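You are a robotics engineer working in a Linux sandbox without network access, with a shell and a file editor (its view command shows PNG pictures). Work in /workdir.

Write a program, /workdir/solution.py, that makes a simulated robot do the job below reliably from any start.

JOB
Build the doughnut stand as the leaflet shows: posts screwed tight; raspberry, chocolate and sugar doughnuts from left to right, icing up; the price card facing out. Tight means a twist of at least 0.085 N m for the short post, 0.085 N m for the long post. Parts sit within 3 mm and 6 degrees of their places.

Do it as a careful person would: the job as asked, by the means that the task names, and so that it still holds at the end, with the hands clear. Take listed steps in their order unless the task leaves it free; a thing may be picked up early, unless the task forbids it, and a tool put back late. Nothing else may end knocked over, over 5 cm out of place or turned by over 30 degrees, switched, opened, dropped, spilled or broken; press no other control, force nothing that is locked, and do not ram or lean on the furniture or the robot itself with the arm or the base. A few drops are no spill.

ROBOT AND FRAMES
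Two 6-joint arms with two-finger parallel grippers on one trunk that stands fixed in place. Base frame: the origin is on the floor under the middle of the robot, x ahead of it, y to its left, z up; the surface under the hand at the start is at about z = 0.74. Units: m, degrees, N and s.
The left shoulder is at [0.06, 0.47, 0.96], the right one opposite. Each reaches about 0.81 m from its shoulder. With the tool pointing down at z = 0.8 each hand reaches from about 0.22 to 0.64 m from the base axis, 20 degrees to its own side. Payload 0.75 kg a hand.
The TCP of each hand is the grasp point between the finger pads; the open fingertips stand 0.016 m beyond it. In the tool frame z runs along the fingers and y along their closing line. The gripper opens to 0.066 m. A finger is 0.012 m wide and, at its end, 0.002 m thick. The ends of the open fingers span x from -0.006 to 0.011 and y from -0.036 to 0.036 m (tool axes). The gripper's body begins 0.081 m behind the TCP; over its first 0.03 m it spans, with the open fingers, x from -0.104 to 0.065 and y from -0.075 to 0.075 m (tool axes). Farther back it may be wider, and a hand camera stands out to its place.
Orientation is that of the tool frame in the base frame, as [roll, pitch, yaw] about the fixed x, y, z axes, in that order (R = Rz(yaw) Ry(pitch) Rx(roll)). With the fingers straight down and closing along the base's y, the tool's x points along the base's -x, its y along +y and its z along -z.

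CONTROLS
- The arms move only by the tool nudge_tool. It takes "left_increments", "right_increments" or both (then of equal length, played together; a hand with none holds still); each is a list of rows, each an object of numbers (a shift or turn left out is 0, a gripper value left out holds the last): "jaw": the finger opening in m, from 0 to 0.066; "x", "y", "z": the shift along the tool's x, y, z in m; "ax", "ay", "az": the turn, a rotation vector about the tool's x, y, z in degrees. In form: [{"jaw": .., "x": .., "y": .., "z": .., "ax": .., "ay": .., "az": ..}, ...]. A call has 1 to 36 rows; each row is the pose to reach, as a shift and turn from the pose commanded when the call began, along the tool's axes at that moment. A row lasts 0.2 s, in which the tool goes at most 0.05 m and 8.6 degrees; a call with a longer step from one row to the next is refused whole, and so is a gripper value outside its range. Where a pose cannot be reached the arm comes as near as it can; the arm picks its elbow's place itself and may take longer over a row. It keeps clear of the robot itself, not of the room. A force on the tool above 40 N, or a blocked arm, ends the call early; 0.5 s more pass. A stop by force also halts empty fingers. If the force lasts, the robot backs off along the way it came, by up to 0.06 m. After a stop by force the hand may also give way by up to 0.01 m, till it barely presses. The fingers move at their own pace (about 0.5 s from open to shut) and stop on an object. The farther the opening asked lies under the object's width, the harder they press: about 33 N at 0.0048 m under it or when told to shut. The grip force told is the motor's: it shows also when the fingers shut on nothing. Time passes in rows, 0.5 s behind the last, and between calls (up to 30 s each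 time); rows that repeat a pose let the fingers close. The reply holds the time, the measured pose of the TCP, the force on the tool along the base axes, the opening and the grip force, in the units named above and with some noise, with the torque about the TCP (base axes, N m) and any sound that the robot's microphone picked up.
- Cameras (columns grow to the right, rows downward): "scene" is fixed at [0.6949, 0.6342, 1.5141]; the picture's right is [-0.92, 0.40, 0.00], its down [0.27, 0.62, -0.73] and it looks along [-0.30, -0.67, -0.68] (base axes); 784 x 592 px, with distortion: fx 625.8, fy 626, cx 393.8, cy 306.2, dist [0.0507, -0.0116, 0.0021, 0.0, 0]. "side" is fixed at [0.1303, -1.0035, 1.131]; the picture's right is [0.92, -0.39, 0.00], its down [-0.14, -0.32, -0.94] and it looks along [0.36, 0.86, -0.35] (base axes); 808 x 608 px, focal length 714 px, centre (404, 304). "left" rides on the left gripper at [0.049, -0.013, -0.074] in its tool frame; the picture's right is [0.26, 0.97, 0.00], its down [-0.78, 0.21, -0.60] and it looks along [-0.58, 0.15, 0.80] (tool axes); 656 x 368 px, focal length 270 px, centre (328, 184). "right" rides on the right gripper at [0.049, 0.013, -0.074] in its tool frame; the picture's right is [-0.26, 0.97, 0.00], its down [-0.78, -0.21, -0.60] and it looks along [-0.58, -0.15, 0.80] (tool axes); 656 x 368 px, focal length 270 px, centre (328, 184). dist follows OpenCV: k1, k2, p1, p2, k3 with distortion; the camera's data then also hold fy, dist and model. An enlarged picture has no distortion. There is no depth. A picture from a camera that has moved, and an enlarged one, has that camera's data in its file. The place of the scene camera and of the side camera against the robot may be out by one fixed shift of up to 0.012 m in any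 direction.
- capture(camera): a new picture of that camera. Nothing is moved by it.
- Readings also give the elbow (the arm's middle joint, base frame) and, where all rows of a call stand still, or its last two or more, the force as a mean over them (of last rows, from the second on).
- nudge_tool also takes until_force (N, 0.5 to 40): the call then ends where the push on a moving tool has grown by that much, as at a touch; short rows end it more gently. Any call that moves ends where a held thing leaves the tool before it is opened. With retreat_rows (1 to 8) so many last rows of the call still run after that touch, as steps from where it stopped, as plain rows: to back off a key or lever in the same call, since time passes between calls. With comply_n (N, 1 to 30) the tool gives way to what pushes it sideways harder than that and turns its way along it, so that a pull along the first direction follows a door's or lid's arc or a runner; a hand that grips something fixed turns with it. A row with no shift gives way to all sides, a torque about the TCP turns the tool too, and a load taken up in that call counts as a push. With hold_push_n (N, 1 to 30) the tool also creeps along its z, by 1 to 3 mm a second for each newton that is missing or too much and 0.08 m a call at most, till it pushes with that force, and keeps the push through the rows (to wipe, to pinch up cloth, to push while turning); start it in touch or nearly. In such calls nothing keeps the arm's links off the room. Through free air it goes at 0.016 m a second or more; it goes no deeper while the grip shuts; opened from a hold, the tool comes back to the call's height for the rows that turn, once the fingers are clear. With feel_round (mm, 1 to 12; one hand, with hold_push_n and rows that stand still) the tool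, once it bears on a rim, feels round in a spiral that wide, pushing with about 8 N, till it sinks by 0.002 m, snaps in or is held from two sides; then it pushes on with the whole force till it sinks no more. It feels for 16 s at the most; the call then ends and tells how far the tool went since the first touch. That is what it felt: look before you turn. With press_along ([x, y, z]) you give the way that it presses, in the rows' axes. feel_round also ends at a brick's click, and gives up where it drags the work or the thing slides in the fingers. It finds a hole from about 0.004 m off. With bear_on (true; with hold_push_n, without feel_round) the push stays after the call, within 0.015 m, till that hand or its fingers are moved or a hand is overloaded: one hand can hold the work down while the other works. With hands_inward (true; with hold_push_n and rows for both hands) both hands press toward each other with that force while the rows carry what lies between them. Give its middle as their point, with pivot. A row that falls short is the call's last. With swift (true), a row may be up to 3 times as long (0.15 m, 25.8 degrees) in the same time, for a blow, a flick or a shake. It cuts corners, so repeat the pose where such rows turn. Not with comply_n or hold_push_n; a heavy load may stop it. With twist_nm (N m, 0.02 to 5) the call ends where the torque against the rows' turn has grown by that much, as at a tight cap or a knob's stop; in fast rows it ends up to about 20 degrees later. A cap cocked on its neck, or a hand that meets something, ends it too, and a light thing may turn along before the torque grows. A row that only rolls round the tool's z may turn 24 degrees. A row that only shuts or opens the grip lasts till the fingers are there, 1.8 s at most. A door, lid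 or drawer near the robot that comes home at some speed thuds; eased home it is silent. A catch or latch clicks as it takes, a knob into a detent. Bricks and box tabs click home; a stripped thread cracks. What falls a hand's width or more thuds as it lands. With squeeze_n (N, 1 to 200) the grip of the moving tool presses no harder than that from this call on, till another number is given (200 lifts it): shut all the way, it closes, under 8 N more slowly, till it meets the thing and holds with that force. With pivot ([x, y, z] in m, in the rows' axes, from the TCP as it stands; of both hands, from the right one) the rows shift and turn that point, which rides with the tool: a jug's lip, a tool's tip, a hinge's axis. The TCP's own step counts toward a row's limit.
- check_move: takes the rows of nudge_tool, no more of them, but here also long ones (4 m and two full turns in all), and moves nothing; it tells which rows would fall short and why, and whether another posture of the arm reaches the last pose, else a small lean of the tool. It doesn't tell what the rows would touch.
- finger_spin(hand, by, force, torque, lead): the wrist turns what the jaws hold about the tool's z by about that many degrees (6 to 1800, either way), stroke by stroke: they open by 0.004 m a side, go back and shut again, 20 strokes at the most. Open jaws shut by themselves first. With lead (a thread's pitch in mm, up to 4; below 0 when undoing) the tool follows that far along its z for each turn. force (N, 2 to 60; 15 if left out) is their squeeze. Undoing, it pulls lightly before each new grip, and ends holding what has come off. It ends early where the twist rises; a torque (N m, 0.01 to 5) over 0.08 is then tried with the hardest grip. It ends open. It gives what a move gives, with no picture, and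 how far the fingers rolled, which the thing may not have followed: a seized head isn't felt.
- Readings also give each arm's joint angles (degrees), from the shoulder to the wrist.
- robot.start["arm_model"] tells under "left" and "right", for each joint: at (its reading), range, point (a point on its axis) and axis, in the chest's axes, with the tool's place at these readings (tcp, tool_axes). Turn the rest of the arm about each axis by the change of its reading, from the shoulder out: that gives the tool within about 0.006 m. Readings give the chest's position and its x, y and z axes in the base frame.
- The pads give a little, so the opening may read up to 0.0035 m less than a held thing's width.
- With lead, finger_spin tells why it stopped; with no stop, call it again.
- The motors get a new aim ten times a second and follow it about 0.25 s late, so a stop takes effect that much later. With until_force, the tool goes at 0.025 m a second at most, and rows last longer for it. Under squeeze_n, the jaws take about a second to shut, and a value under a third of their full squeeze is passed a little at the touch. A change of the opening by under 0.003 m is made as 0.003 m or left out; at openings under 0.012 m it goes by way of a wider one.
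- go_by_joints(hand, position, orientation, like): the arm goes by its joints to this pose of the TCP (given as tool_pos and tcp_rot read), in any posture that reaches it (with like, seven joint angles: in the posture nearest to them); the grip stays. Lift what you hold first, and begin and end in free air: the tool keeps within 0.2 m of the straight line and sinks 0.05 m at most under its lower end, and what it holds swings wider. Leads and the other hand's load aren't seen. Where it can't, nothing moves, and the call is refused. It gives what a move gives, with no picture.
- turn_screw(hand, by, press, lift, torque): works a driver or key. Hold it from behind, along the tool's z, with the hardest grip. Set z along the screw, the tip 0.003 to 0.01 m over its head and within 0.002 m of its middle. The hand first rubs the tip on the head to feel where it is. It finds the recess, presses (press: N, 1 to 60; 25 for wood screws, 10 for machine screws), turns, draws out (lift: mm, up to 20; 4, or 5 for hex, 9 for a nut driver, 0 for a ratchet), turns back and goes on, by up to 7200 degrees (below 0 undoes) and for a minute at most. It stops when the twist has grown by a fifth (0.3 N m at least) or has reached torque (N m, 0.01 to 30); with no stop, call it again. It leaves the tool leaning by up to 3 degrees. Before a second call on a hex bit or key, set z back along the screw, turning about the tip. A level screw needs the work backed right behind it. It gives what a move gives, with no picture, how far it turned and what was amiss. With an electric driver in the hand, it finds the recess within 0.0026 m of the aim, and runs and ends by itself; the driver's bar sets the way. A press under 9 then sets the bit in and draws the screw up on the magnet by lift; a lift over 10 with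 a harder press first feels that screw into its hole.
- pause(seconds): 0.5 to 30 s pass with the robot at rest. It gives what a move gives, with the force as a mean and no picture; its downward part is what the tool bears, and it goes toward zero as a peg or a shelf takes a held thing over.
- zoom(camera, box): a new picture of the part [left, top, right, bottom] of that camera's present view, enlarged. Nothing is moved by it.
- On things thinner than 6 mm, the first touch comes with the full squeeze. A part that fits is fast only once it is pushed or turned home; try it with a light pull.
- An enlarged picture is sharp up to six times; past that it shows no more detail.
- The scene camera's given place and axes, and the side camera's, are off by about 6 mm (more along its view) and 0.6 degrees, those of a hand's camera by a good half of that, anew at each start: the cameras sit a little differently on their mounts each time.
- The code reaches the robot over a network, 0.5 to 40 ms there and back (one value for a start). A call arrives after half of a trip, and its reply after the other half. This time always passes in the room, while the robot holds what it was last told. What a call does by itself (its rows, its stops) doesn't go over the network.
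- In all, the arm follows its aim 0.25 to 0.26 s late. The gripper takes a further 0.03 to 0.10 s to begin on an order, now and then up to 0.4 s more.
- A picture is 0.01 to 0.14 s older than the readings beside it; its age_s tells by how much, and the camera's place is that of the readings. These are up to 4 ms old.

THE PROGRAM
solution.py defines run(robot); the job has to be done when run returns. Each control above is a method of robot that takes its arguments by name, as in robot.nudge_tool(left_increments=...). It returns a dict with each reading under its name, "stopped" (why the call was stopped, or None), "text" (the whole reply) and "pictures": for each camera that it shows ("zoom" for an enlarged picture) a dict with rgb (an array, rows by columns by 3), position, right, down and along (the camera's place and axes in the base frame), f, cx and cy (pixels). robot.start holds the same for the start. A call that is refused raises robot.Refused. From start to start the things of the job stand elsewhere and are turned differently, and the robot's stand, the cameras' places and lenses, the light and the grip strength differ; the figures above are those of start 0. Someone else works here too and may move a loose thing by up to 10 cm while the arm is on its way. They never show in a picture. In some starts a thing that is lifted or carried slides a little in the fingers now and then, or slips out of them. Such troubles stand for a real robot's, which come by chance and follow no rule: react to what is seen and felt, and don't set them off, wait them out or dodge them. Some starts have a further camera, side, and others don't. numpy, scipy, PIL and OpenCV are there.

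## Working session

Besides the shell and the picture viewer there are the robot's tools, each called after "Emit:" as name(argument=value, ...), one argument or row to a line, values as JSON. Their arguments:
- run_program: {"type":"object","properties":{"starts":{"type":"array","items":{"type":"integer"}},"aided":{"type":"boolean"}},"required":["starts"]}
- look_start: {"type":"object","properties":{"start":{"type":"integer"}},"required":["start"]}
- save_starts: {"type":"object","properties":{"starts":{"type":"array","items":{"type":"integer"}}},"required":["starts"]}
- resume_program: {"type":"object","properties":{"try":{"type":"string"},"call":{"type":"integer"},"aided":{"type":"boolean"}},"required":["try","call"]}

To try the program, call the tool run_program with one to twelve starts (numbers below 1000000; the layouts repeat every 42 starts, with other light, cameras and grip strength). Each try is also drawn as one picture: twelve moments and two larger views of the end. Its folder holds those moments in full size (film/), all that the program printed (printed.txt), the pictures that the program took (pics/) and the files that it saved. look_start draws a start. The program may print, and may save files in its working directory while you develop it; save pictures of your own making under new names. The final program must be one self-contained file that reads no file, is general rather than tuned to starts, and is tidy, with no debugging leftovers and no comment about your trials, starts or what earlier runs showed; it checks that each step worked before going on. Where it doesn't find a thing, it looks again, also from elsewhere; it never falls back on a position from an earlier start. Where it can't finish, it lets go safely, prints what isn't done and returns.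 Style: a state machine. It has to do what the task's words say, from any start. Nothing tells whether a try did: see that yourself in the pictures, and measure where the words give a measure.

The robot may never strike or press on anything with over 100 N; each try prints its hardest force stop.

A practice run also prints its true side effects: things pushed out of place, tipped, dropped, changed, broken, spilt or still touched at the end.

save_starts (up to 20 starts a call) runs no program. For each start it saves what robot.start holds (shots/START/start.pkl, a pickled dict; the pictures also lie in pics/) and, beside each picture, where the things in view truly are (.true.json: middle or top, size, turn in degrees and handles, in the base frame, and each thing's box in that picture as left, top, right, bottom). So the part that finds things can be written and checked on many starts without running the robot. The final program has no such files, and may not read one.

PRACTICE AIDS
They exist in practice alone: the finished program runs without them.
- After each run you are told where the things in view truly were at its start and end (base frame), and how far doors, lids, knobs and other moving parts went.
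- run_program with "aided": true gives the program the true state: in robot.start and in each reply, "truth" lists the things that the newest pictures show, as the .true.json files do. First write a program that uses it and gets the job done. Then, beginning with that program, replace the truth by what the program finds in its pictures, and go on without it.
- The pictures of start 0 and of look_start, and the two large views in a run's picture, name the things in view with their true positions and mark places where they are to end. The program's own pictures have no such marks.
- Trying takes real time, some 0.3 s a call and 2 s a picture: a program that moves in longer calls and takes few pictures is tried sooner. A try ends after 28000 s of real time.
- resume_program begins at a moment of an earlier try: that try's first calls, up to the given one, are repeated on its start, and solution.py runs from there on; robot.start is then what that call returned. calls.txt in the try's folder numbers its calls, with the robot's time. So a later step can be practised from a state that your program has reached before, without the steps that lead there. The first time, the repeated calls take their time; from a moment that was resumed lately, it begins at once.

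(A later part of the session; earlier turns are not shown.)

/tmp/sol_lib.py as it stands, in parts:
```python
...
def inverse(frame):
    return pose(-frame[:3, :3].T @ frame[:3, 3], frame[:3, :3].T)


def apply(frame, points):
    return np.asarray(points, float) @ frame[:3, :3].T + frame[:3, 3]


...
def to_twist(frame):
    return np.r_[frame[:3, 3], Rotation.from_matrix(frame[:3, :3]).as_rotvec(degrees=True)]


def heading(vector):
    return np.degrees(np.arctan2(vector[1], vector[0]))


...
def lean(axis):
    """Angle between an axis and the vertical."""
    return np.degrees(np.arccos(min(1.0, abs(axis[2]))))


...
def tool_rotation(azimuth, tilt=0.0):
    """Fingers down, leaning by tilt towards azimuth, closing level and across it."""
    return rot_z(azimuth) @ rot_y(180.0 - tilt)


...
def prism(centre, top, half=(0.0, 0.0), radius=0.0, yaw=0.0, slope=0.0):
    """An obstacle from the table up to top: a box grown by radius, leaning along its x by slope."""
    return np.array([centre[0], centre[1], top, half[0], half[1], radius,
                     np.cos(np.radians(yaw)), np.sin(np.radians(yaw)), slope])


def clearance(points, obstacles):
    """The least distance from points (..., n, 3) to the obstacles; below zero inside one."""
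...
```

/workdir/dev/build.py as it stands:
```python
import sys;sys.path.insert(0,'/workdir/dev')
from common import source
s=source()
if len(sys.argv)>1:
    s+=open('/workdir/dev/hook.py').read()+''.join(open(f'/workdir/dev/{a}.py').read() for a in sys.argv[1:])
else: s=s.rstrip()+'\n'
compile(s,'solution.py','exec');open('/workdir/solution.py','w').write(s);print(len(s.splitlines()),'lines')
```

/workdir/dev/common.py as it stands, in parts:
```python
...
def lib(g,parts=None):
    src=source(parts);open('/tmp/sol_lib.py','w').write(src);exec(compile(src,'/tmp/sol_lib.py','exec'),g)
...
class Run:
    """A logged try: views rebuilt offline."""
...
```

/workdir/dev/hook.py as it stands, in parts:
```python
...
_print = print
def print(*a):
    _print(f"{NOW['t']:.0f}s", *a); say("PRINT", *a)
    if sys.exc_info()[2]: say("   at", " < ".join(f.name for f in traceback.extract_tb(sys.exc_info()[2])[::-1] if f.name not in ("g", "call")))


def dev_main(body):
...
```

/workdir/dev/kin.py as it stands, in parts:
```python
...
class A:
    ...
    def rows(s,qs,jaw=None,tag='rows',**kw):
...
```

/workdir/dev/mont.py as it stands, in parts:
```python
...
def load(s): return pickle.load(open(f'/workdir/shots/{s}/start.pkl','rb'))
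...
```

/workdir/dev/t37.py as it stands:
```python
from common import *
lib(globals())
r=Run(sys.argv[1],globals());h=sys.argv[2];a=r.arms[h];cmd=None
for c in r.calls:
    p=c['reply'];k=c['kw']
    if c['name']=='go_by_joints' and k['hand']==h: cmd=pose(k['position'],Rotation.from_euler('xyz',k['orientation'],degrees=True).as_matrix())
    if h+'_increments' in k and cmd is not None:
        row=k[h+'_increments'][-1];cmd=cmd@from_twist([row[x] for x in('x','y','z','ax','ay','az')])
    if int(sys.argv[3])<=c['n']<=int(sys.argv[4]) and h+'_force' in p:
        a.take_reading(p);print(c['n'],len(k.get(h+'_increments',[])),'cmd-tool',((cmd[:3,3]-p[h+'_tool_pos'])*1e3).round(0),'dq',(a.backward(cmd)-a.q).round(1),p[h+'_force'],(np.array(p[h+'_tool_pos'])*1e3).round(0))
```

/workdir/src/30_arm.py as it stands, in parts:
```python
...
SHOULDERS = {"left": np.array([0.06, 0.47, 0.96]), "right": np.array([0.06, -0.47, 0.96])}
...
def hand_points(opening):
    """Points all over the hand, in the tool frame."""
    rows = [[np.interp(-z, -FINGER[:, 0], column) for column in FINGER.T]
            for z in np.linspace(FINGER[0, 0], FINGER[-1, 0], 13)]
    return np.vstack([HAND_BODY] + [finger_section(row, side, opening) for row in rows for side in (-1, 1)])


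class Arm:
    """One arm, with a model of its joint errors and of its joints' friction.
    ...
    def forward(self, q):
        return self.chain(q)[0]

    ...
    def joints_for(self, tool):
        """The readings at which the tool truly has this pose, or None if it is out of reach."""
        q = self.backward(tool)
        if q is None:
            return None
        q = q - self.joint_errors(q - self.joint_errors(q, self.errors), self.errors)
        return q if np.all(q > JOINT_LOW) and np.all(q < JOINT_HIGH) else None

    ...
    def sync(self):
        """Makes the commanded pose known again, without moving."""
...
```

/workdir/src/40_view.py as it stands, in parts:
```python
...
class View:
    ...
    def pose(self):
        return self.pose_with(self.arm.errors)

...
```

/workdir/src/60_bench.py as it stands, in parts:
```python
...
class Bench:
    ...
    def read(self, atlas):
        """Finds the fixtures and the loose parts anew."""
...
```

```bash
cd /workdir && grep -v "veins\|   fit\|held \|== call\|press\|picked\|find_base" runs/029_start8/trace.txt | head -70; grep -v "veins\|   fit\|held \|== call\|press\|picked\|find_base" runs/029_start5/trace.txt | head -20
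```

```text
0s c0 v-1 survey
28s c21 v8 calibrate
69s c38 v16 calibrated 1.30 8
98s c57 v25 calibrate
134s c74 v33 calibrated 1.21 16
134s c74 v33 bench {'disc': 3, 'card': 1, 'raspberry': 3, 'chocolate': 4, 'sugar': 3, 'short post': 2, 'long post': 1} ['long post', 'short post', 'short post'] base [476.8 -44.6] 1
134s c74 v33 ferry
155s c77 v34 pick left disc [524. 116. 740.] tilt 20 az -40
166s c87 v37 set_down [ 284. -104.  740.]
176s c93 v37 ferry
182s c95 v38 pick left disc [364. 128. 740.] tilt 0 az -50
192s c105 v41 set_down [280. 220. 740.]
194s c106 v41    at send < follow < glide < travel < go < set_down < ferry < place_base < work
200s c110 v41 survey
252s c149 v60 bench {'disc': 3, 'card': 1, 'raspberry': 3, 'chocolate': 4, 'sugar': 3, 'short post': 2, 'long post': 1} ['long post', 'short post', 'short post'] base [476.8 -44.8] 1
252s c149 v60 drag left [ 0. 80.  0.] tilt 20
278s c163 v61    hauled [472.7  -5.2 788.6] [3.8, -18.3, -2.1] 0.0053
284s c168 v62    base [473.8 -27.8] 1
284s c168 v62 ferry
290s c170 v63 pick left disc [268.  32. 740.] tilt 0 az -70
302s c181 v66 set_down [456. 240. 740.]
311s c187 v66 drag right [-27.5  47.6   0. ] tilt 20
332s c199 v67    hauled [474.4  -5.8 790.6] [1.9, -13.9, 1.8] 0.0053
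338s c204 v68    base [474.1 -28.6] 1
338s c204 v68 drag right [-49.5  49.5   0. ] tilt 20
352s c215 v69    hauled [472.   -7.9 786. ] [2.6, -12.1, -1.0] 0.0053
359s c220 v70    base [474.  -28.3] 1
359s c220 v70 drag right [-49.5  49.5   0. ] tilt 20
373s c231 v71    hauled [471.3  -8.3 786.5] [6.0, -11.8, -0.8] 0.0053
380s c236 v72    base [473.5 -28.2] 1
380s c236 v72 drag right [-27.5  47.6   0. ] tilt 20
395s c247 v73    hauled [472.5  -7.  786.8] [-2.4, -18.3, 4.7] 0.0053
401s c252 v74    base [473.9 -28.5] 1
401s c252 v74 drag right [-27.5  47.6   0. ] tilt 20
415s c263 v75    hauled [472.4  -6.8 787.2] [-2.6, -19.4, 3.2] 0.0053
422s c268 v76    base [473.8 -28.3] 1
422s c268 v76 drag right [-27.5  47.6   0. ] tilt 20
435s c279 v77    hauled [472.4  -6.9 788.7] [0.3, -15.9, 3.3] 0.0053
442s c284 v78    base [473.6 -28.3] 1
442s c284 v78 drag right [-27.5  47.6   0. ] tilt 20
457s c295 v79    hauled [472.7  -6.7 789.8] [-1.8, -18.0, 2.5] 0.0053
463s c300 v80    base [473.9 -28.2] 1
463s c300 v80 drag right [-27.5  47.6   0. ] tilt 20
478s c311 v81    hauled [471.3  -7.7 785.3] [-5.6, -21.3, 3.9] 0.0053
485s c316 v82    base [473.8 -28.8] 1
485s c316 v82 drag right [-27.5  47.6   0. ] tilt 20
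499s c327 v83    hauled [473.4  -6.5 788.5] [2.1, -14.5, 3.4] 0.0053
505s c332 v84    base [473.8 -28.5] 1
505s c332 v84 drag right [-27.5  47.6   0. ] tilt 20
519s c343 v85    hauled [472.   -7.3 787.9] [-2.3, -18.4, 3.6] 0.0053
526s c348 v86    base [474.  -28.5] 1
526s c348 v86 drag right [-49.5  49.5   0. ] tilt 20
540s c359 v87    hauled [472.5  -7.6 788.3] [5.6, -9.8, 0.5] 0.0053
547s c364 v88    base [474.1 -28.3] 1
547s c364 v88 drag right [-49.5  49.5   0. ] tilt 20
560s c375 v89    hauled [472.7  -7.1 787.7] [2.1, -14.2, -0.5] 0.0053
567s c380 v90    base [473.9 -28.5] 1
567s c380 v90 drag right [-27.5  47.6   0. ] tilt 20
580s c390 v91    hauled [472.7  -6.9 788.9] [-3.0, -20.1, 1.7] 0.0053
586s c395 v92    base [473.8 -28.8] 1
586s c395 v92 drag right [-27.5  47.6   0. ] tilt 20
601s c406 v93    hauled [472.8  -6.6 788. ] [-3.2, -19.2, 1.5] 0.0053
608s c411 v94    base [473.9 -28.6] 1
608s c411 v94 drag right [-27.5  47.6   0. ] tilt 20
621s c421 v95    hauled [472.3  -7.3 787.2] [-4.8, -21.3, 2.7] 0.0053
628s c426 v96    base [473.9 -28.7] 1
628s c426 v96 drag right [-27.5  47.6   0. ] tilt 20
640s c434 v97    hauled [472.7  -7.1 786.9] [1.4, -14.2, 5.9] 0.0053
646s c439 v98    base [473.9 -28.3] 1
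646s c439 v98 drag right [-27.5  47.6   0. ] tilt 20
0s c0 v-1 survey
28s c21 v8 calibrate
70s c38 v16 calibrated 0.90 8
103s c58 v25 calibrate
147s c76 v33 calibrated 0.91 16
147s c76 v33 bench {'disc': 3, 'card': 1, 'raspberry': 3, 'chocolate': 4, 'sugar': 3, 'short post': 2, 'long post': 1} ['long post', 'short post', 'short post'] base [427.7  74.1] -60
147s c76 v33 drag left [-86.9 -23.3   0. ] tilt 20
182s c96 v34    hauled [402.9 -12.6 790.5] [10.0, -4.0, -2.6] 0.0053
189s c101 v35    base [368.6  66.1] -82
189s c101 v35 drag right [-20.   0.   0.] tilt 0
212s c114 v36    hauled [384.1 -16.7 786.5] [11.8, -3.1, -5.5] 0.0053
218s c119 v37    base [357.1  63.2] -87
218s c119 v37 pick left disc [512. 500. 740.] tilt 0 az 10
236s c130 v40 fit_disc 0
257s c153 v41 pick left disc [412. 492. 740.] tilt 0 az 10
268s c162 v44 fit_disc 1
286s c179 v45 ferry
289s c181 v46 pick left disc [612. 148. 740.] tilt 30 az -30
300s c191 v49 set_down [508. -32. 740.]
309s c197 v49 pick right disc [507.2 -32.8 740. ] tilt 10 az 50
```

```bash
cd /workdir/dev && python3 t37.py 029_start8 left 152 164; echo; python3 t37.py 029_start8 right 190 200; echo;  python3 t37.py 029_start3 right 80 92; echo; python3 t37.py 029_start3 left 171 179; echo; python3 t37.py 029_start3 right 164 169; python3 t37.py 029_start3 right 233 243;  python3 t37.py 029_start3 right 262 276
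```

```text
153 7 cmd-tool [5. 0. 9.] dq [-0.3 -1.   0.5 -0.2 -0.6  0.5] [-0.7, 0.6, 1.6] [474. -24. 796.]
154 4 cmd-tool [ 2. -3.  9.] dq [ 0.  -0.9  0.3 -0.  -0.5  0.1] [0.9, -1.3, 1.2] [474. -22. 789.]
155 1 cmd-tool [ 4. -8. 30.] dq [ 0.2 -2.4 -0.6 -0.1  0.2 -0. ] [4.8, -6.6, -2.4] [474. -24. 792.]
156 1 cmd-tool [ 4. -3. 11.] dq [-0.1 -0.6 -0.6 -0.2 -0.2  0. ] [-1.8, 3.3, 1.2] [474. -25. 795.]
157 1 cmd-tool [ 2. -1.  7.] dq [-0.  -0.7  0.3 -0.4 -0.4  0.1] [0.3, -1.9, 2.1] [474. -24. 790.]
158 5 cmd-tool [ 6. -5. 21.] dq [-0.2 -2.   0.4 -0.  -1.  -0.1] [-4.2, 5.5, 0.8] [473. -24. 790.]
159 2 cmd-tool [22. 16. 30.] dq [-2.2 -3.3  1.1 -0.9  0.3  0.3] [8.4, -18.9, -1.7] [472. -20. 790.]
160 2 cmd-tool [27. 20. 30.] dq [-2.7 -3.1  0.7 -1.   0.6  0.3] [8.8, -19.7, -2.5] [471. -16. 790.]
161 2 cmd-tool [33. 25. 30.] dq [-3.4 -3.2  0.9 -1.   0.3  0.2] [6.7, -19.0, -2.7] [470. -13. 790.]
162 2 cmd-tool [38. 30. 30.] dq [-4.1 -3.4  1.3 -1.1 -0.1  0.1] [2.7, -16.6, -2.2] [470. -11. 790.]
163 2 cmd-tool [43. 35. 30.] dq [-4.7 -3.1  0.6 -1.2  0.4  0.1] [3.8, -18.3, -2.1] [470.  -6. 790.]
164 3 cmd-tool [ 5. -5. 19.] dq [-0.  -1.4 -0.6 -0.3 -0.1  0.1] [-3.1, 3.2, 0.6] [470.  -6. 790.]

191 8 cmd-tool [ 9.  4. 12.] dq [-0.3 -0.7 -0.7 -0.7 -1.   1. ] [-4.8, -5.8, 0.3] [472. -15. 794.]
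192 3 cmd-tool [2. 5. 7.] dq [ 0.3 -0.7  0.2 -0.6 -1.   0.9] [0.1, 0.4, 1.9] [471. -16. 785.]
193 1 cmd-tool [ 7.  7. 28.] dq [-0.  -2.2 -0.6 -0.4 -0.3  0.4] [2.8, 3.2, -1.6] [474. -12. 793.]
194 1 cmd-tool [4. 4. 9.] dq [-0.  -0.3 -1.1 -0.1  0.1  0.4] [-1.3, -2.3, 1.9] [474. -12. 790.]
195 1 cmd-tool [5. 3. 8.] dq [-0.  -0.1 -1.2 -0.5  0.4  0.3] [-2.9, -2.4, 1.7] [473. -11. 790.]
196 5 cmd-tool [ 4.  7. 19.] dq [ 0.2 -1.4 -0.6 -0.2 -0.2  0.4] [3.3, 3.8, -0.7] [474. -13. 790.]
197 2 cmd-tool [-19.  33.  16.] dq [ 3.2 -0.1 -2.5  0.4  0.1  0.6] [-3.8, -13.5, 1.7] [474. -13. 790.]
198 2 cmd-tool [-27.  40.  17.] dq [ 4.  -0.5 -1.9  0.7 -0.8  0.6] [1.7, -11.1, 2.7] [474. -13. 790.]
199 2 cmd-tool [-34.  47.  19.] dq [ 4.9 -0.6 -1.9  0.9 -1.   0.5] [1.9, -13.9, 1.8] [474. -13. 790.]
200 3 cmd-tool [ 5.  5. 19.] dq [ 0.1 -1.5 -0.3 -0.6 -0.3  0.4] [1.9, 2.5, 0.0] [474. -13. 790.]

80 4 cmd-tool [ 7.  5. 10.] dq [-0.2 -0.6 -0.9 -0.1 -0.3  0.1] [-4.3, -6.3, 0.5] [380. -28. 788.]
81 1 cmd-tool [ 5.  5. 22.] dq [ 0.1 -2.3  0.  -0.5 -0.1  0.1] [4.1, 6.9, -0.9] [381. -27. 789.]
82 1 cmd-tool [ 3.  4. 15.] dq [ 0.1 -1.4 -0.2 -0.3 -0.1  0.1] [0.4, 0.2, -0.7] [380. -29. 788.]
83 1 cmd-tool [ 5.  8. 19.] dq [ 0.1 -1.4 -1.1  0.2  0.   0.1] [-2.2, -3.0, -0.9] [381. -28. 788.]
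84 5 cmd-tool [ 5.  5. 16.] dq [-0.  -1.4 -0.5 -0.1 -0.   0. ] [2.3, 3.7, -0.7] [380. -28. 789.]
85 2 cmd-tool [-24.  22.  25.] dq [ 3.1 -2.8  0.4  0.7  0.2  0.2] [14.3, 7.6, -6.4] [380. -28. 789.]
86 2 cmd-tool [-31.  26.  25.] dq [ 3.8 -2.5 -0.3  1.2  1.1 -0. ] [16.8, 7.7, -7.6] [380. -28. 789.]
87 2 cmd-tool [-37.  30.  25.] dq [ 4.5 -2.5 -0.3  1.4  1.   0.1] [14.4, 2.3, -6.7] [380. -28. 789.]
88 2 cmd-tool [-43.  34.  25.] dq [ 5.2 -2.5 -0.3  1.8  0.9 -0. ] [15.1, 1.6, -6.9] [378. -28. 789.]
89 2 cmd-tool [-40.  35.  24.] dq [ 4.9 -2.4 -0.3  1.8 -0.   0. ] [11.7, -3.1, -12.2] [368. -25. 790.]
90 2 cmd-tool [-45.  34.  23.] dq [ 5.4 -2.7  0.4  1.7 -0.   0.5] [16.9, 3.2, -5.8] [362. -22. 790.]
91 2 cmd-tool [-48.  34.  22.] dq [ 5.5 -2.4  0.   2.1  0.3  0. ] [16.1, 1.0, -6.1] [356. -21. 790.]
92 3 cmd-tool [ 9.  4. 16.] dq [-0.4 -1.4 -0.7 -0.4 -0.2  0.2] [-1.7, -2.0, 0.0] [351. -20. 790.]

171 28 cmd-tool [ 2. -6. 11.] dq [ 0.2 -0.6 -0.9 -0.1 -0.2  0.6] [-3.6, 7.4, 0.6] [351. -21. 838.]
173 8 cmd-tool [-1.  0. -7.] dq [ 0.   0.7 -0.  -0.  -0.5  0.2] [-0.9, 2.1, 12.8] [359. -21. 810.]
174 12 cmd-tool [ -9.  -0. -20.] dq [ 0.7  1.8  0.5  0.2 -0.8  0.3] [-3.8, 10.2, 22.8] [362. -22. 809.]
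175 3 cmd-tool [-12.  -0. -25.] dq [ 0.9  2.2  0.7  0.4 -0.9  0.3] [0.9, 3.4, 28.3] [362. -23. 809.]
176 3 cmd-tool [-15.  -1. -26.] dq [ 1.1  2.2  0.8  0.5 -0.9  0.2] [-3.1, 11.3, 25.5] [362. -23. 809.]
177 3 cmd-tool [-17.  -1. -26.] dq [ 1.3  2.2  1.   0.6 -1.   0.1] [1.1, 5.8, 27.6] [362. -23. 809.]
178 5 cmd-tool [ 2. -8. 19.] dq [ 0.2 -1.6 -0.6 -0.1 -0.4  0.1] [-1.7, 4.0, -1.5] [358. -21. 802.]
179 2 cmd-tool [-1. -5. 13.] dq [ 0.2 -1.2 -0.2  0.3  0.  -0. ] [1.3, -2.1, -0.3] [357. -22. 801.]

165 28 cmd-tool [ -2.  -0. -20.] dq [ 0.6  2.3  1.  -0.9 -3.4  2. ] [0.1, 0.7, 0.2] [ 230. -169.  817.]
166 9 cmd-tool [ -2.   0. -46.] dq [ 0.5  6.   1.  -1.4 -7.   3.3] [0.3, 0.5, 1.1] [ 230. -169.  816.]
167 23 cmd-tool [ -2.  -1. -50.] dq [ 0.5  6.7  1.  -1.5 -7.4  3.3] [0.5, 0.9, 1.3] [ 230. -169.  816.]
168 5 cmd-tool [  1.   6. -40.] dq [ 0.2  4.3  1.8 -0.7 -7.8  2.9] [-0.1, -0.3, -2.6] [ 232. -170.  864.]
169 5 cmd-tool [ -3.   4. -38.] dq [ 0.7  1.9  4.6 -0.1 -8.4  2.2] [0.5, -0.9, -2.6] [ 231. -153.  948.]
233 17 cmd-tool [ -4.   0. -52.] dq [  0.8   6.9   4.   -0.2 -11.7   0.7] [0.9, 1.2, 1.2] [ 230. -178.  876.]
235 9 cmd-tool [ -3.  -1. -51.] dq [  0.6   8.    2.6  -0.4 -11.    0.6] [1.2, 1.1, 2.3] [ 232. -174.  840.]
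237 14 cmd-tool [ -3.  -1. -52.] dq [  0.7   8.5   1.8  -0.7 -10.7   1.1] [0.1, 0.6, 1.8] [ 235. -171.  820.]
238 32 cmd-tool [ -3.  -0. -51.] dq [  0.6   8.5   1.5  -0.4 -10.4   1.3] [-0.7, 0.9, 0.1] [ 236. -170.  812.]
239 6 cmd-tool [ -3.  -0. -51.] dq [  0.7   8.7   1.4  -0.5 -10.3   1.4] [0.8, 0.9, 1.1] [ 235. -170.  812.]
240 6 cmd-tool [ -3.   0. -51.] dq [  0.6   8.7   1.3  -0.5 -10.4   1.4] [1.3, 0.5, 2.0] [ 235. -170.  812.]
241 6 cmd-tool [ -2.   0. -51.] dq [  0.7   8.7   1.3  -0.5 -10.3   1.4] [0.1, -0.6, 1.9] [ 235. -170.  812.]
242 6 cmd-tool [  3.   5. -41.] dq [  0.1   5.9   2.7  -0.1 -10.7   0.6] [-0.8, -1.1, -1.6] [ 235. -171.  859.]
243 0 cmd-tool [  3.   4. -41.] dq [  0.1   5.9   2.7  -0.  -10.8   0.6] [0.0, -1.1, -2.8] [ 235. -171.  860.]
263 0 cmd-tool [ -6.  -1. -48.] dq [-1.1 -2.2 10.8  0.  -9.8 -1. ] [1.0, -0.1, 0.9] [ 264. -566. 1099.]
265 0 cmd-tool [ -6.  -1. -48.] dq [-1.  -2.2 10.8  0.  -9.8 -1. ] [1.1, -0.9, 0.2] [ 264. -566. 1099.]
266 6 cmd-tool [ -5.   0. -51.] dq [-0.3 -0.9 10.4 -0.2 -9.9 -0.3] [0.1, -0.2, 2.1] [ 274. -556. 1085.]
268 10 cmd-tool [ -2.   0. -44.] dq [  0.1  -2.5  11.9  -0.4 -11.1  -0.7] [-5.4, 1.3, -2.7] [ 440. -592. 1087.]
270 9 cmd-tool [ -3.  -0. -44.] dq [  0.   -4.8  16.4  -0.3 -13.2  -0.5] [-4.9, 0.1, -1.7] [ 544. -528. 1078.]
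272 11 cmd-tool [ -3. 197. -82.] dq [ 22.5  -9.6  34.4   0.  -25.8  -1.1] [-4.7, 0.2, -0.6] [ 550. -521. 1110.]
274 18 cmd-tool [-135.  172.  -66.] dq [ 24.1 -33.8  69.    0.7 -27.3  -0.5] [0.6, 0.7, 0.0] [ 548. -525. 1112.]
276 0 cmd-tool [-136.  172.  -66.] dq [ 24.1 -33.8  68.8   0.7 -27.1  -0.6] [1.8, 0.3, -0.8] [ 549. -525. 1111.]
```

```bash
cd /workdir/dev && python3 - <<'E'
from common import *
lib(globals())
r=Run('029_start3',globals())
for c in r.calls:
    if c['n'] in (164,165,166,167,168,272):
        p=c['reply'];print(c['n'],{k:v for k,v in p.items() if not k.startswith('left') and not k.startswith('chest')}, p['left_tool_pos'])
print(r.robot.start['arm_model']['right'])
print(r.robot.start['text'][:1500])
E
ls /workdir/runs/029_start3/film | head -30; grep -rn "check_move" /workdir/dev/*.py | head
```

```text
00_0s.png
01_24s.png
02_59s.png
03_103s.png
04_137s.png
05_178s.png
06_228s.png
07_289s.png
08_360s.png
09_496s.png
10_617s.png
11_729s.pngTraceback (most recent call last):
  File "<stdin>", line 6, in <module>
KeyError: 'left_tool_pos'
```

View /workdir/runs/029_start3/film.png

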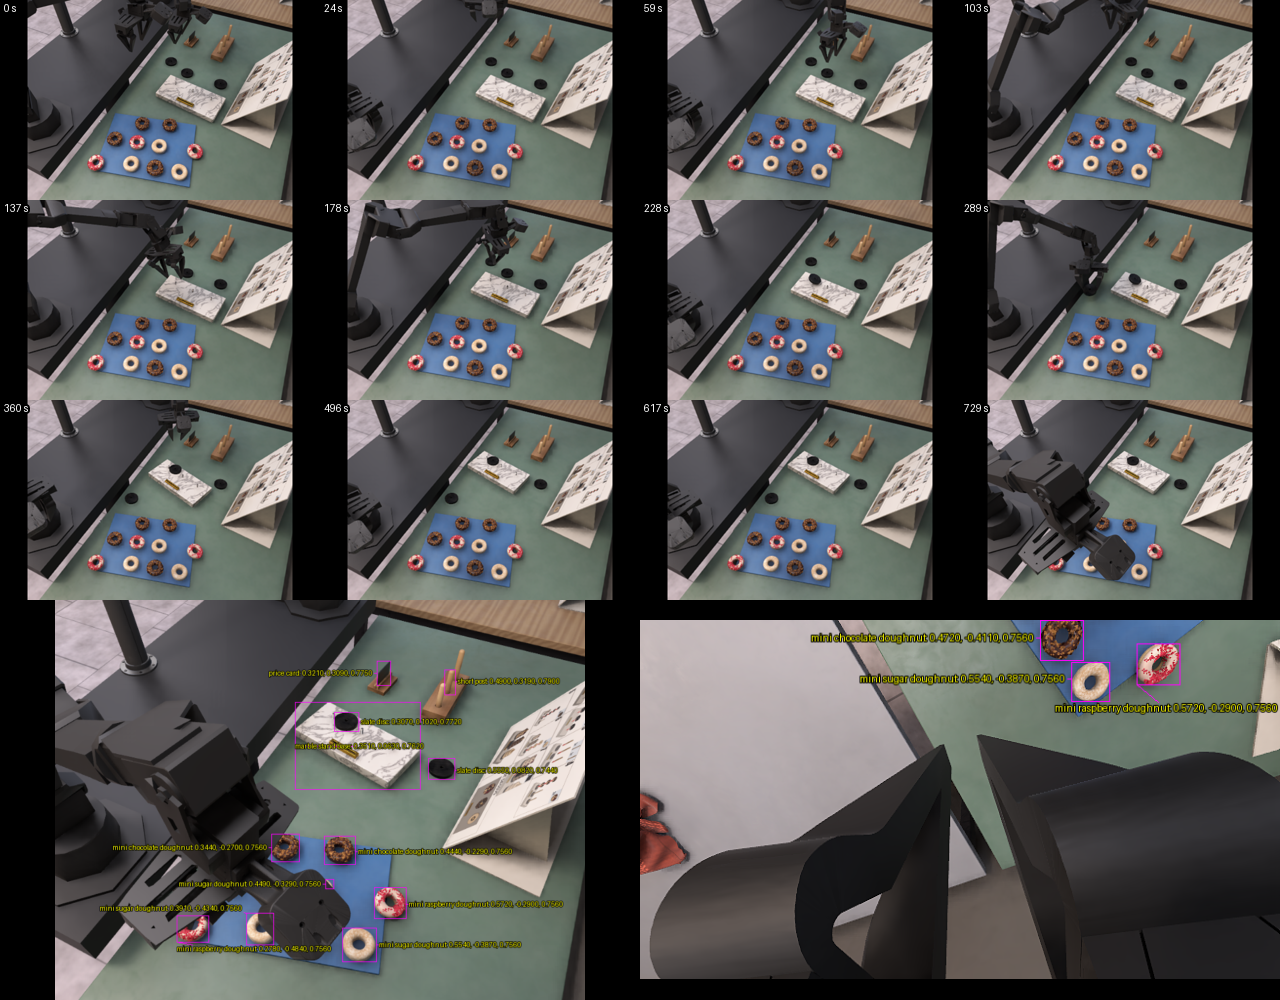

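```bash
cd /workdir/dev && python3 - <<'E'
from common import *
lib(globals())
r=Run('029_start3',globals())
for c in r.calls:
    if c['n'] in (165,167):
        p=c['reply'];print(c['n'],{k:v for k,v in p.items() if not k.startswith('chest')})
E
cat > x_probe.py <<'E'


def probe(robot):
    arm = Arm(robot, "right"); arm.sync()
    origin = inverse(arm.forward(arm.command))
    def row(tool): return dict(zip(("x", "y", "z", "ax", "ay", "az"), map(float, to_twist(origin @ tool))))
    shown = 0
    for z in (0.75, 0.80, 0.85, 0.90, 0.95):
      for az, tilt in ((0, 0), (90, 0), (180, 0), (0, 30), (90, 30)):
        xs = np.arange(0.36, 0.08, -0.01)
        r = robot.check_move(right_increments=[row(pose((x, -0.12, z), tool_rotation(az, tilt))) for x in xs])
        _print(z, az, tilt, r["text"][:600 if shown < 2 else 170].replace("\n", " ")); shown += 1
    _print(r.keys())


run = dev_main(probe)
E
cd .. && python3 dev/build.py x_probe
```

```text
165 {'stopped': None, 't': 288.8, 'left_tool_pos': [0.2577, 0.5686, 1.0471], 'left_tcp_rot': [-179.7, -0.2, -161.4], 'left_force': [1.2, -0.4, 0.8], 'left_torque': [-0.02, -0.02, 0.0], 'left_opening': 0.0122, 'left_grip_force': 0.1, 'left_joint angles': [-26.7, -26.0, 0.0, 117.8, 0.2, 88.6, -8.2], 'left_elbow': [-0.01, 0.4349, 1.2558], 'right_tool_pos': [0.23, -0.1688, 0.8172], 'right_tcp_rot': [-178.6, 23.0, 109.5], 'right_force': [0.1, 0.7, 0.2], 'right_torque': [0.0, 0.06, 0.01], 'right_opening': 0.0557, 'right_grip_force': 33.3, 'right_joint angles': [68.5, 25.8, 0.0, 106.9, -15.1, 66.7, 147.6], 'right_elbow': [0.128, -0.299, 1.2039], 'right hand out of reach, approached as far as the arm can': "row 26 (row 26: the arm would meet the robot's body; short by 0.009 m and 0.0 degrees)", "right joints allow a turn about the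 tool's z of": [0.0, -110.0]}
167 {'stopped': None, 't': 295.5, 'left_tool_pos': [0.2576, 0.5686, 1.0472], 'left_tcp_rot': [-179.7, -0.2, -161.4], 'left_force': [0.0, 0.5, 0.0], 'left_torque': [-0.01, 0.04, -0.02], 'left_opening': 0.0122, 'left_grip_force': 0.1, 'left_joint angles': [-26.7, -26.1, 0.0, 117.8, 0.2, 88.6, -8.2], 'left_elbow': [-0.01, 0.4349, 1.2558], 'right_tool_pos': [0.2303, -0.1687, 0.8158], 'right_tcp_rot': [-178.8, 23.1, 109.4], 'right_force': [0.5, 0.9, 1.3], 'right_torque': [-0.03, 0.06, 0.01], 'right_opening': 0.0557, 'right_grip_force': 33.0, 'right_joint angles': [68.5, 25.9, 0.0, 107.0, -15.2, 66.4, 147.8], 'right_elbow': [0.128, -0.298, 1.204], 'right hand out of reach, approached as far as the arm can': "row 23 (row 23: the arm would meet the robot's body; short by 0.005 m and 0.0 degrees)", "right joints allow a turn about the tool's z of": [0.0, -110.0]}
2279 lines
```

Emit:
run_program(
  starts=[3],
)

```text
start 3: the program ran to its end; ended at 1 s after 26 calls; force stops 0; side effects: none; picture: runs/030_start3/film.png
truly, at the start (base frame, m): marble stand base middle [0.462, -0.06, 0.762], turned -5.0 degrees; price card middle [0.321, 0.309, 0.775], turned -97.0 degrees; slate disc middle [0.391, 0.082, 0.744], turned 168.0 degrees; mini raspberry doughnut middle [0.367, -0.352, 0.756], turned 106.0 degrees; mini raspberry doughnut middle [0.572, -0.29, 0.756], turned -23.0 degrees; mini raspberry doughnut middle [0.278, -0.484, 0.756], turned -121.0 degrees; slate disc middle [0.289, 0.122, 0.744], turned 51.0 degrees; mini chocolate doughnut middle [0.286, -0.375, 0.756], turned -53.0 degrees; mini chocolate doughnut middle [0.444, -0.229, 0.756], turned 179.0 degrees; mini chocolate doughnut middle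 [0.472, -0.411, 0.756], turned 81.0 degrees; mini chocolate doughnut middle [0.344, -0.27, 0.756], turned 148.0 degrees; slate disc middle [0.555, 0.082, 0.744], turned -172.0 degrees; mini sugar doughnut middle [0.391, -0.434, 0.756], turned -145.0 degrees; mini sugar doughnut middle [0.554, -0.387, 0.756], turned -78.0 degrees; mini sugar doughnut middle [0.449, -0.329, 0.756], turned -11.0 degrees; short post middle [0.49, 0.319, 0.79], turned -93.0 degrees
truly, at the end (base frame, m): marble stand base middle [0.462, -0.06, 0.762], turned -5.0 degrees; price card middle [0.321, 0.309, 0.775], turned -97.0 degrees; slate disc middle [0.391, 0.082, 0.744], turned 168.0 degrees; mini raspberry doughnut middle [0.367, -0.352, 0.756], turned 106.0 degrees; mini raspberry doughnut middle [0.572, -0.29, 0.756], turned -23.0 degrees; mini raspberry doughnut middle [0.278, -0.484, 0.756], turned -121.0 degrees; slate disc middle [0.289, 0.122, 0.744], turned 51.0 degrees; mini chocolate doughnut middle [0.286, -0.375, 0.756], turned -53.0 degrees; mini chocolate doughnut middle [0.444, -0.229, 0.756], turned 179.0 degrees; mini chocolate doughnut middle [0.472, -0.411, 0.756], turned 81.0 degrees; mini chocolate doughnut middle [0.344, -0.27, 0.756], turned 148.0 degrees; slate disc middle [0.555, 0.082, 0.744], turned -172.0 degrees; mini sugar doughnut middle [0.391, -0.434, 0.756], turned -145.0 degrees; mini sugar doughnut middle [0.554, -0.387, 0.756], turned -78.0 degrees; mini sugar doughnut middle [0.449, -0.329, 0.756], turned -11.0 degrees; short post middle [0.49, 0.319, 0.79], turned -93.0 degrees
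0, 21, 22, 23, 24, 25, 26, 27, 28 (row 10: the arm would meet the robot's body; short by 0.006 m
0.75 90 30 right hand would fall short: row 12, 13, 14, 15, 16, 17, 18, 19, 20, 21, 22, 23, 24, 25, 26, 27, 28 (row 12: the arm would meet the robot's body; short by 0.004 m and 0.0
0.8 0 0 right hand would fall short: row 18, 19, 20, 21, 22, 23, 24, 25, 26, 27, 28 (row 18: the arm would meet the robot's body; short by 0.008 m and 0.0 degrees; no clear postu
0.8 90 0 right hand would fall short: row 14, 15, 16, 17, 18, 19, 20, 21, 22, 23, 24, 25, 26, 27, 28 (row 14: the arm would meet the robot's body; short by 0.005 m and 0.0 degrees
0.8 180 0 right hand would fall short: row 18, 19, 20, 21, 22, 23, 24, 25, 26, 27, 28 (row 18: the arm would meet the robot's body; short by 0.009 m and 0.0 degrees; no clear postu
0.8 0 30 right hand would fall short: row 11, 12, 13, 14, 15, 16, 17, 18, 19, 20, 21, 22, 23, 24, 25, 26, 27, 28 (row 11: the arm would meet the robot's body; short by 0.008 m and
0.8 90 30 right hand would fall short: row 14, 15, 16, 17, 18, 19, 20, 21, 22, 23, 24, 25, 26, 27, 28 (row 14: the arm would meet the robot's body; short by 0.009 m and 0.0 degrees
0.85 0 0 right hand would fall short: row 19, 20, 21, 22, 23, 24, 25, 26, 27, 28 (row 19: the arm would meet the robot's body; short by 0.007 m and 0.0 degrees; no clear posture r
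0.85 90 0 right hand would fall short: row 16, 17, 18, 19, 20, 21, 22, 23, 24, 25, 26, 27, 28 (row 16: the arm would meet the robot's body; short by 0.004 m and 0.0 degrees; no cle
0.85 180 0 right hand would fall short: row 20, 21, 22, 23, 24, 25, 26, 27, 28 (row 20: the arm would meet the robot's body; short by 0.011 m and 0.0 degrees; no clear posture reach
0.85 0 30 right hand would fall short: row 20, 21, 22, 23, 24, 25, 26, 27, 28 (row 20: the arm would meet the robot's body; short by 0.01 m and 0.0 degrees; no clear posture reache
0.85 90 30 right hand would fall short: row 16, 17, 18, 19, 20, 21, 22, 23, 24, 25, 26, 27, 28 (row 16: the arm would meet the robot's body; short by 0.004 m and 0.0 degrees; no cle
0.9 0 0 every row is in reach
0.9 90 0 every row is in reach
0.9 180 0 every row is in reach
0.9 0 30 every row is in reach
0.9 90 30 every row is in reach
0.95 0 0 every row is in reach
0.95 90 0 every row is in reach
0.95 180 0 every row is in reach
0.95 0 30 every row is in reach
0.95 90 30 every row is in reach
dict_keys(['stopped', 'text', 'every row is in reach', 'pictures'])
calls 26 t 0.8 views 0 cpu 0
```

```bash
cd /workdir/dev && cat > x_probe.py <<'E'


def probe(robot):
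    import re
    out = []; rnd = np.random.default_rng(1)
    for hand in ("right", "left"):
      arm = Arm(robot, hand); arm.sync()
      origin = inverse(arm.forward(arm.command))
      def row(tool): return dict(zip(("x", "y", "z", "ax", "ay", "az"), map(float, to_twist(origin @ tool))))
      n = 0
      while n < 70:
        z, y = rnd.choice([0.755, 0.76, 0.78, 0.80, 0.82, 0.84, 0.86, 0.87, 0.88, 0.89]), rnd.uniform(-0.75, 0.1) * arm.side
        R = tool_rotation(rnd.uniform(-180, 180), rnd.choice([0, 0, 10, 20, 30, 45]))
        tools = [pose((x, y, z), R) for x in np.arange(0.36, 0.12, -0.007)]
        qs = [arm.joints_for(t) for t in tools]
        if any(q is None for q in qs[:28]): continue
        r = robot.check_move(**{hand + "_increments": [row(t) for t in tools]}); n += 1
        out.append((hand, tools, r["text"]))
    pickle.dump(out, open("probe.pkl", "wb"))


run = dev_main(probe)
E
cd .. && python3 dev/build.py x_probe
```

```text
2285 lines
```

Emit:
run_program(
  starts=[8],
)

```text
start 8: the program ran to its end; ended at 4 s after 142 calls; force stops 0; side effects: none; picture: runs/031_start8/film.png
truly, at the start (base frame, m): marble stand base middle [0.473, -0.047, 0.762], turned 1.0 degrees; price card middle [0.352, 0.331, 0.775], turned -61.0 degrees; slate disc middle [0.362, 0.13, 0.744], turned 28.0 degrees; mini raspberry doughnut middle [0.397, -0.275, 0.756], turned 90.0 degrees; mini raspberry doughnut middle [0.568, -0.275, 0.756], turned 157.0 degrees; mini raspberry doughnut middle [0.388, -0.501, 0.75], turned 55.0 degrees; slate disc middle [0.525, 0.113, 0.744], turned -130.0 degrees; mini chocolate doughnut middle [0.312, -0.275, 0.756], turned -69.0 degrees; mini chocolate doughnut middle [0.481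, -0.177, 0.756], turned -174.0 degrees; mini chocolate doughnut middle [0.482, -0.36, 0.756], turned 65.0 degrees; mini chocolate doughnut middle [0.397, -0.19, 0.756], turned 132.0 degrees; slate disc middle [0.264, 0.028, 0.744], turned -37.0 degrees; mini sugar doughnut middle [0.381, -0.381, 0.756], turned -180.0 degrees; mini sugar doughnut middle [0.711, -0.296, 0.75], turned -152.0 degrees; mini sugar doughnut middle [0.482, -0.275, 0.756], turned -27.0 degrees; short post middle [0.581, 0.282, 0.79], turned -67.0 degrees
truly, at the end (base frame, m): marble stand base middle [0.473, -0.047, 0.762], turned 1.0 degrees; price card middle [0.352, 0.331, 0.775], turned -61.0 degrees; slate disc middle [0.362, 0.13, 0.744], turned 28.0 degrees; mini raspberry doughnut middle [0.397, -0.275, 0.756], turned 90.0 degrees; mini raspberry doughnut middle [0.568, -0.275, 0.756], turned 157.0 degrees; mini raspberry doughnut middle [0.388, -0.501, 0.75], turned 55.0 degrees; slate disc middle [0.525, 0.113, 0.744], turned -130.0 degrees; mini chocolate doughnut middle [0.312, -0.275, 0.756], turned -69.0 degrees; mini chocolate doughnut middle [0.481, -0.177, 0.756], turned -174.0 degrees; mini chocolate doughnut middle [0.482, -0.36, 0.756], turned 65.0 degrees; mini chocolate doughnut middle [0.397, -0.19, 0.756], turned 132.0 degrees; slate disc middle [0.264, 0.028, 0.744], turned -37.0 degrees; mini sugar doughnut middle [0.381, -0.381, 0.756], turned -180.0 degrees; mini sugar doughnut middle [0.711, -0.296, 0.75], turned -152.0 degrees; mini sugar doughnut middle [0.482, -0.275, 0.756], turned -27.0 degrees; short post middle [0.581, 0.282, 0.79], turned -67.0 degrees
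calls 142 t 3.0 views 0 cpu 1
```

```bash
cd /workdir/dev && cat > t42.py <<'E'
from common import *
import re
lib(globals())
D=pickle.load(open('../runs/031_start8/probe.pkl','rb'))
pts=hand_points(0.066);rows=[]
for hand,tools,text in D:
    m=re.search(r"\(row (\d+): ([^;]*);",text)
    k=int(m.group(1))-1 if m else None
    if m and "body" not in m.group(2):print('other',m.group(2));continue
    rows.append((hand,tools,k))
def gaps(x0,z0):
    box=[prism((x0-0.5,0),z0,(0.5,2))]
    return np.array([clearance(apply(t[k]@np.eye(4),pts),box) for h,t,k in rows if k is not None]),np.array([clearance(apply(t[-1],pts),box) for h,t,k in rows if k is None])
best=sorted((gaps(x0,z0)[0].std(),x0,z0) for x0 in np.arange(0.1,0.2,0.005) for z0 in np.arange(0.84,0.92,0.005))[:4];print(best)
g,f=gaps(*best[0][1:]);print(np.sort(g*1e3).round(0),np.sort(f*1e3).round(0))
for (h,t,k),x in zip([r for r in rows if r[2] is not None],g):
    if abs(x-np.median(g))>0.009:print(h,t[k][:3,3],round(heading(-t[k][:3,0])),round(lean(t[k][:3,2])),round(x*1e3))
E
python3 t42.py
```

```text
other joint 6 at its end (1 is at the shoulder)
other joint 6 at its end (1 is at the shoulder)
other joint 6 at its end (1 is at the shoulder)
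other joint 6 at its end (1 is at the shoulder)
other joint 6 at its end (1 is at the shoulder)
other joint 6 at its end (1 is at the shoulder)
other joint 6 at its end (1 is at the shoulder)
other joint 6 at its end (1 is at the shoulder)
[(np.float32(0.0066391784), np.float64(0.17500000000000007), np.float64(0.87)), (np.float32(0.0066391784), np.float64(0.18000000000000008), np.float64(0.875)), (np.float32(0.0066391784), np.float64(0.1950000000000001), np.float64(0.89)), (np.float32(0.006639179), np.float64(0.18500000000000008), np.float64(0.88))]
[-32. -24. -22. -20. -20. -20. -18. -16. -16. -16. -16. -16. -16. -15. -15. -15. -15. -15. -15. -15. -15. -15. -14. -14. -14. -14. -14. -12. -12. -12. -12. -12. -12. -11. -11. -11. -11. -11. -11.
 -11. -11. -10. -10. -10. -10. -10. -10.  -9.  -9.  -9.  -8.  -8.  -8.  -8.  -7.  -7.  -7.  -7.  -6.  -6.  -6.  -6.  -6.  -6.  -5.  -5.  -5.  -5.  -5.  -5.  -5.  -5.  -5.  -4.  -4.  -3.  -3.  -1.
   1.   2.   2.   2.   2.   3.   4.   4.   4.] [-101.  -98.  -92.  -90.  -82.  -68.  -66.  -48.  -48.  -46.  -28.  -28.  -28.  -28.  -28.  -27.  -26.  -26.  -26.  -18.  -18.  -16.  -16.  -16.   -8.   -8.   -8.   -7.   -6.   -6.   -6.   -6.    2.
    2.    2.    2.    2.    2.    2.    2.    4.    4.    4.    4.    4.]
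right [ 0.19 -0.53  0.89] 90 0 4
right [ 0.21 -0.34  0.76] 173 0 -20
right [ 0.12 -0.62  0.89] -6 45 2
right [ 0.17 -0.37  0.86] 165 20 -20
right [ 0.2  -0.53  0.89] -85 20 2
right [ 0.21 -0.11  0.84] -58 45 -24
right [ 0.19 -0.42  0.89] -58 0 4
right [ 0.21 -0.54  0.82] -2 0 1
left [0.18 0.45 0.89] 16 0 4
left [0.21 0.51 0.88] 76 20 -1
left [0.17 0.43 0.86] -16 0 -22
left [0.21 0.24 0.78] 0 10 -32
left [0.25 0.14 0.78] 27 30 -20
left [0.2  0.46 0.89] 68 30 2
left [0.12 0.63 0.89] 130 45 2
left [0.2  0.48 0.89] 106 10 3
```

```bash
cd /workdir/dev && cat >> t42.py <<'E'
print('----')
import itertools
H=[apply(t[k],pts) for h,t,k in rows if k is not None];P=[apply(t[k-1 if k is not None else -1],pts) for h,t,k in rows if k!=0]
H,P=np.array(H),np.array(P);res=[]
for x0,z0,r,z1 in itertools.product(np.arange(.15,.185,.005),np.arange(.84,.885,.005),np.arange(.08,.15,.01),(.88,.9,.92,.95)):
    ob=[prism((x0-0.5,0),z0,(0.5,2))]+[prism(s,z1,radius=r) for s in SHOULDERS.values()]
    a,b=clearance(H,ob),clearance(P,ob)
    res.append((float(np.sum(np.maximum(a,0)**2)*5+np.sum(np.minimum(b,0)**2))*1e6,x0,z0,r,z1,a.max(),b.min()))
for x in sorted(res)[:6]:print(np.array(x).round(3).tolist())
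E
python3 t42.py | sed -n '/----/,$p'
```

```text
----
[36478.933, 0.17, 0.84, 0.11, 0.9, 0.005, -0.086]
[36742.173, 0.17, 0.84, 0.12, 0.88, 0.005, -0.086]
[37398.1, 0.17, 0.84, 0.11, 0.88, 0.01, -0.086]
[37605.856, 0.17, 0.84, 0.1, 0.9, 0.012, -0.086]
[37742.57, 0.17, 0.84, 0.1, 0.92, 0.012, -0.086]
[38490.742, 0.175, 0.84, 0.11, 0.9, 0.003, -0.089]
```

```bash
cd /workdir/dev && python3 - <<'E'
s=open('t42.py').read()
s=s[:s.index('def gaps')]+'''
import itertools
rr=[r for r in rows if r[2]!=0]
H=np.array([apply(t[k],pts) for h,t,k in rows if k is not None]);P=np.array([apply(t[k-1 if k is not None else -1],pts) for h,t,k in rr]);res=[]
for x0,z0,r,z1 in itertools.product(np.arange(.16,.181,.005),np.arange(.84,.885,.005),np.arange(.09,.14,.01),(.88,.89,.9,.92)):
    ob=[prism((x0-0.5,0),z0,(0.5,2))]+[prism(s,z1,radius=r) for s in SHOULDERS.values()]
    a,b=clearance(H,ob),clearance(P,ob)
    res.append((float(np.sum(np.maximum(a,0)**2)*5+np.sum(np.clip(b,-.02,0)**2))*1e6,x0,z0,r,z1,a.max(),b.min()))
for x in sorted(res)[:6]:print(np.array(x).round(3).tolist())
_,x0,z0,r,z1,*_=min(res);ob=[prism((x0-0.5,0),z0,(0.5,2))]+[prism(s,z1,radius=r) for s in SHOULDERS.values()]
for (h,t,k),b in zip(rr,clearance(P,ob)):
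    if b<-0.02:print(h,k,t[k or -1][:3,3],round(heading(-t[0][:3,0])),round(lean(t[0][:3,2])),round(b*1e3))
print(np.sort(clearance(H,ob)*1e3).round())
'''
open('t42.py','w').write(s)
E
python3 t42.py | grep -v other
```

```text
[4303.948, 0.175, 0.84, 0.11, 0.89, 0.003, -0.089]
[4723.453, 0.17, 0.84, 0.11, 0.89, 0.005, -0.086]
[4801.261, 0.175, 0.84, 0.11, 0.9, 0.003, -0.089]
[4850.206, 0.175, 0.845, 0.11, 0.89, 0.003, -0.091]
[4985.826, 0.17, 0.845, 0.11, 0.89, 0.005, -0.088]
[5074.176, 0.18, 0.84, 0.11, 0.89, 0.003, -0.092]
right None [ 0.12 -0.65  0.82] 44 20 -38
right None [ 0.12 -0.73  0.78] -151 10 -74
right None [ 0.12 -0.71  0.76] -104 0 -89
right None [ 0.12 -0.7   0.78] 50 10 -77
right None [ 0.12 -0.69  0.76] -151 0 -80
left None [0.12 0.72 0.82] 97 0 -36
left None [0.12 0.68 0.76] 54 10 -89
[-15. -14. -14. -13. -10. -10.  -9.  -9.  -9.  -9.  -9.  -8.  -8.  -8.  -8.  -8.  -7.  -7.  -7.  -7.  -6.  -6.  -6.  -6.  -6.  -6.  -6.  -6.  -5.  -5.  -5.  -5.  -5.  -5.  -5.  -5.  -5.  -4.  -4.
  -4.  -4.  -4.  -4.  -4.  -4.  -4.  -4.  -4.  -3.  -3.  -3.  -3.  -3.  -3.  -3.  -3.  -3.  -3.  -3.  -3.  -3.  -3.  -2.  -2.  -2.  -2.  -2.  -2.  -2.  -2.  -2.  -2.  -2.  -2.  -1.  -1.  -1.  -1.
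  -1.  -0.   0.   0.   1.   2.   2.   2.   3.]
```

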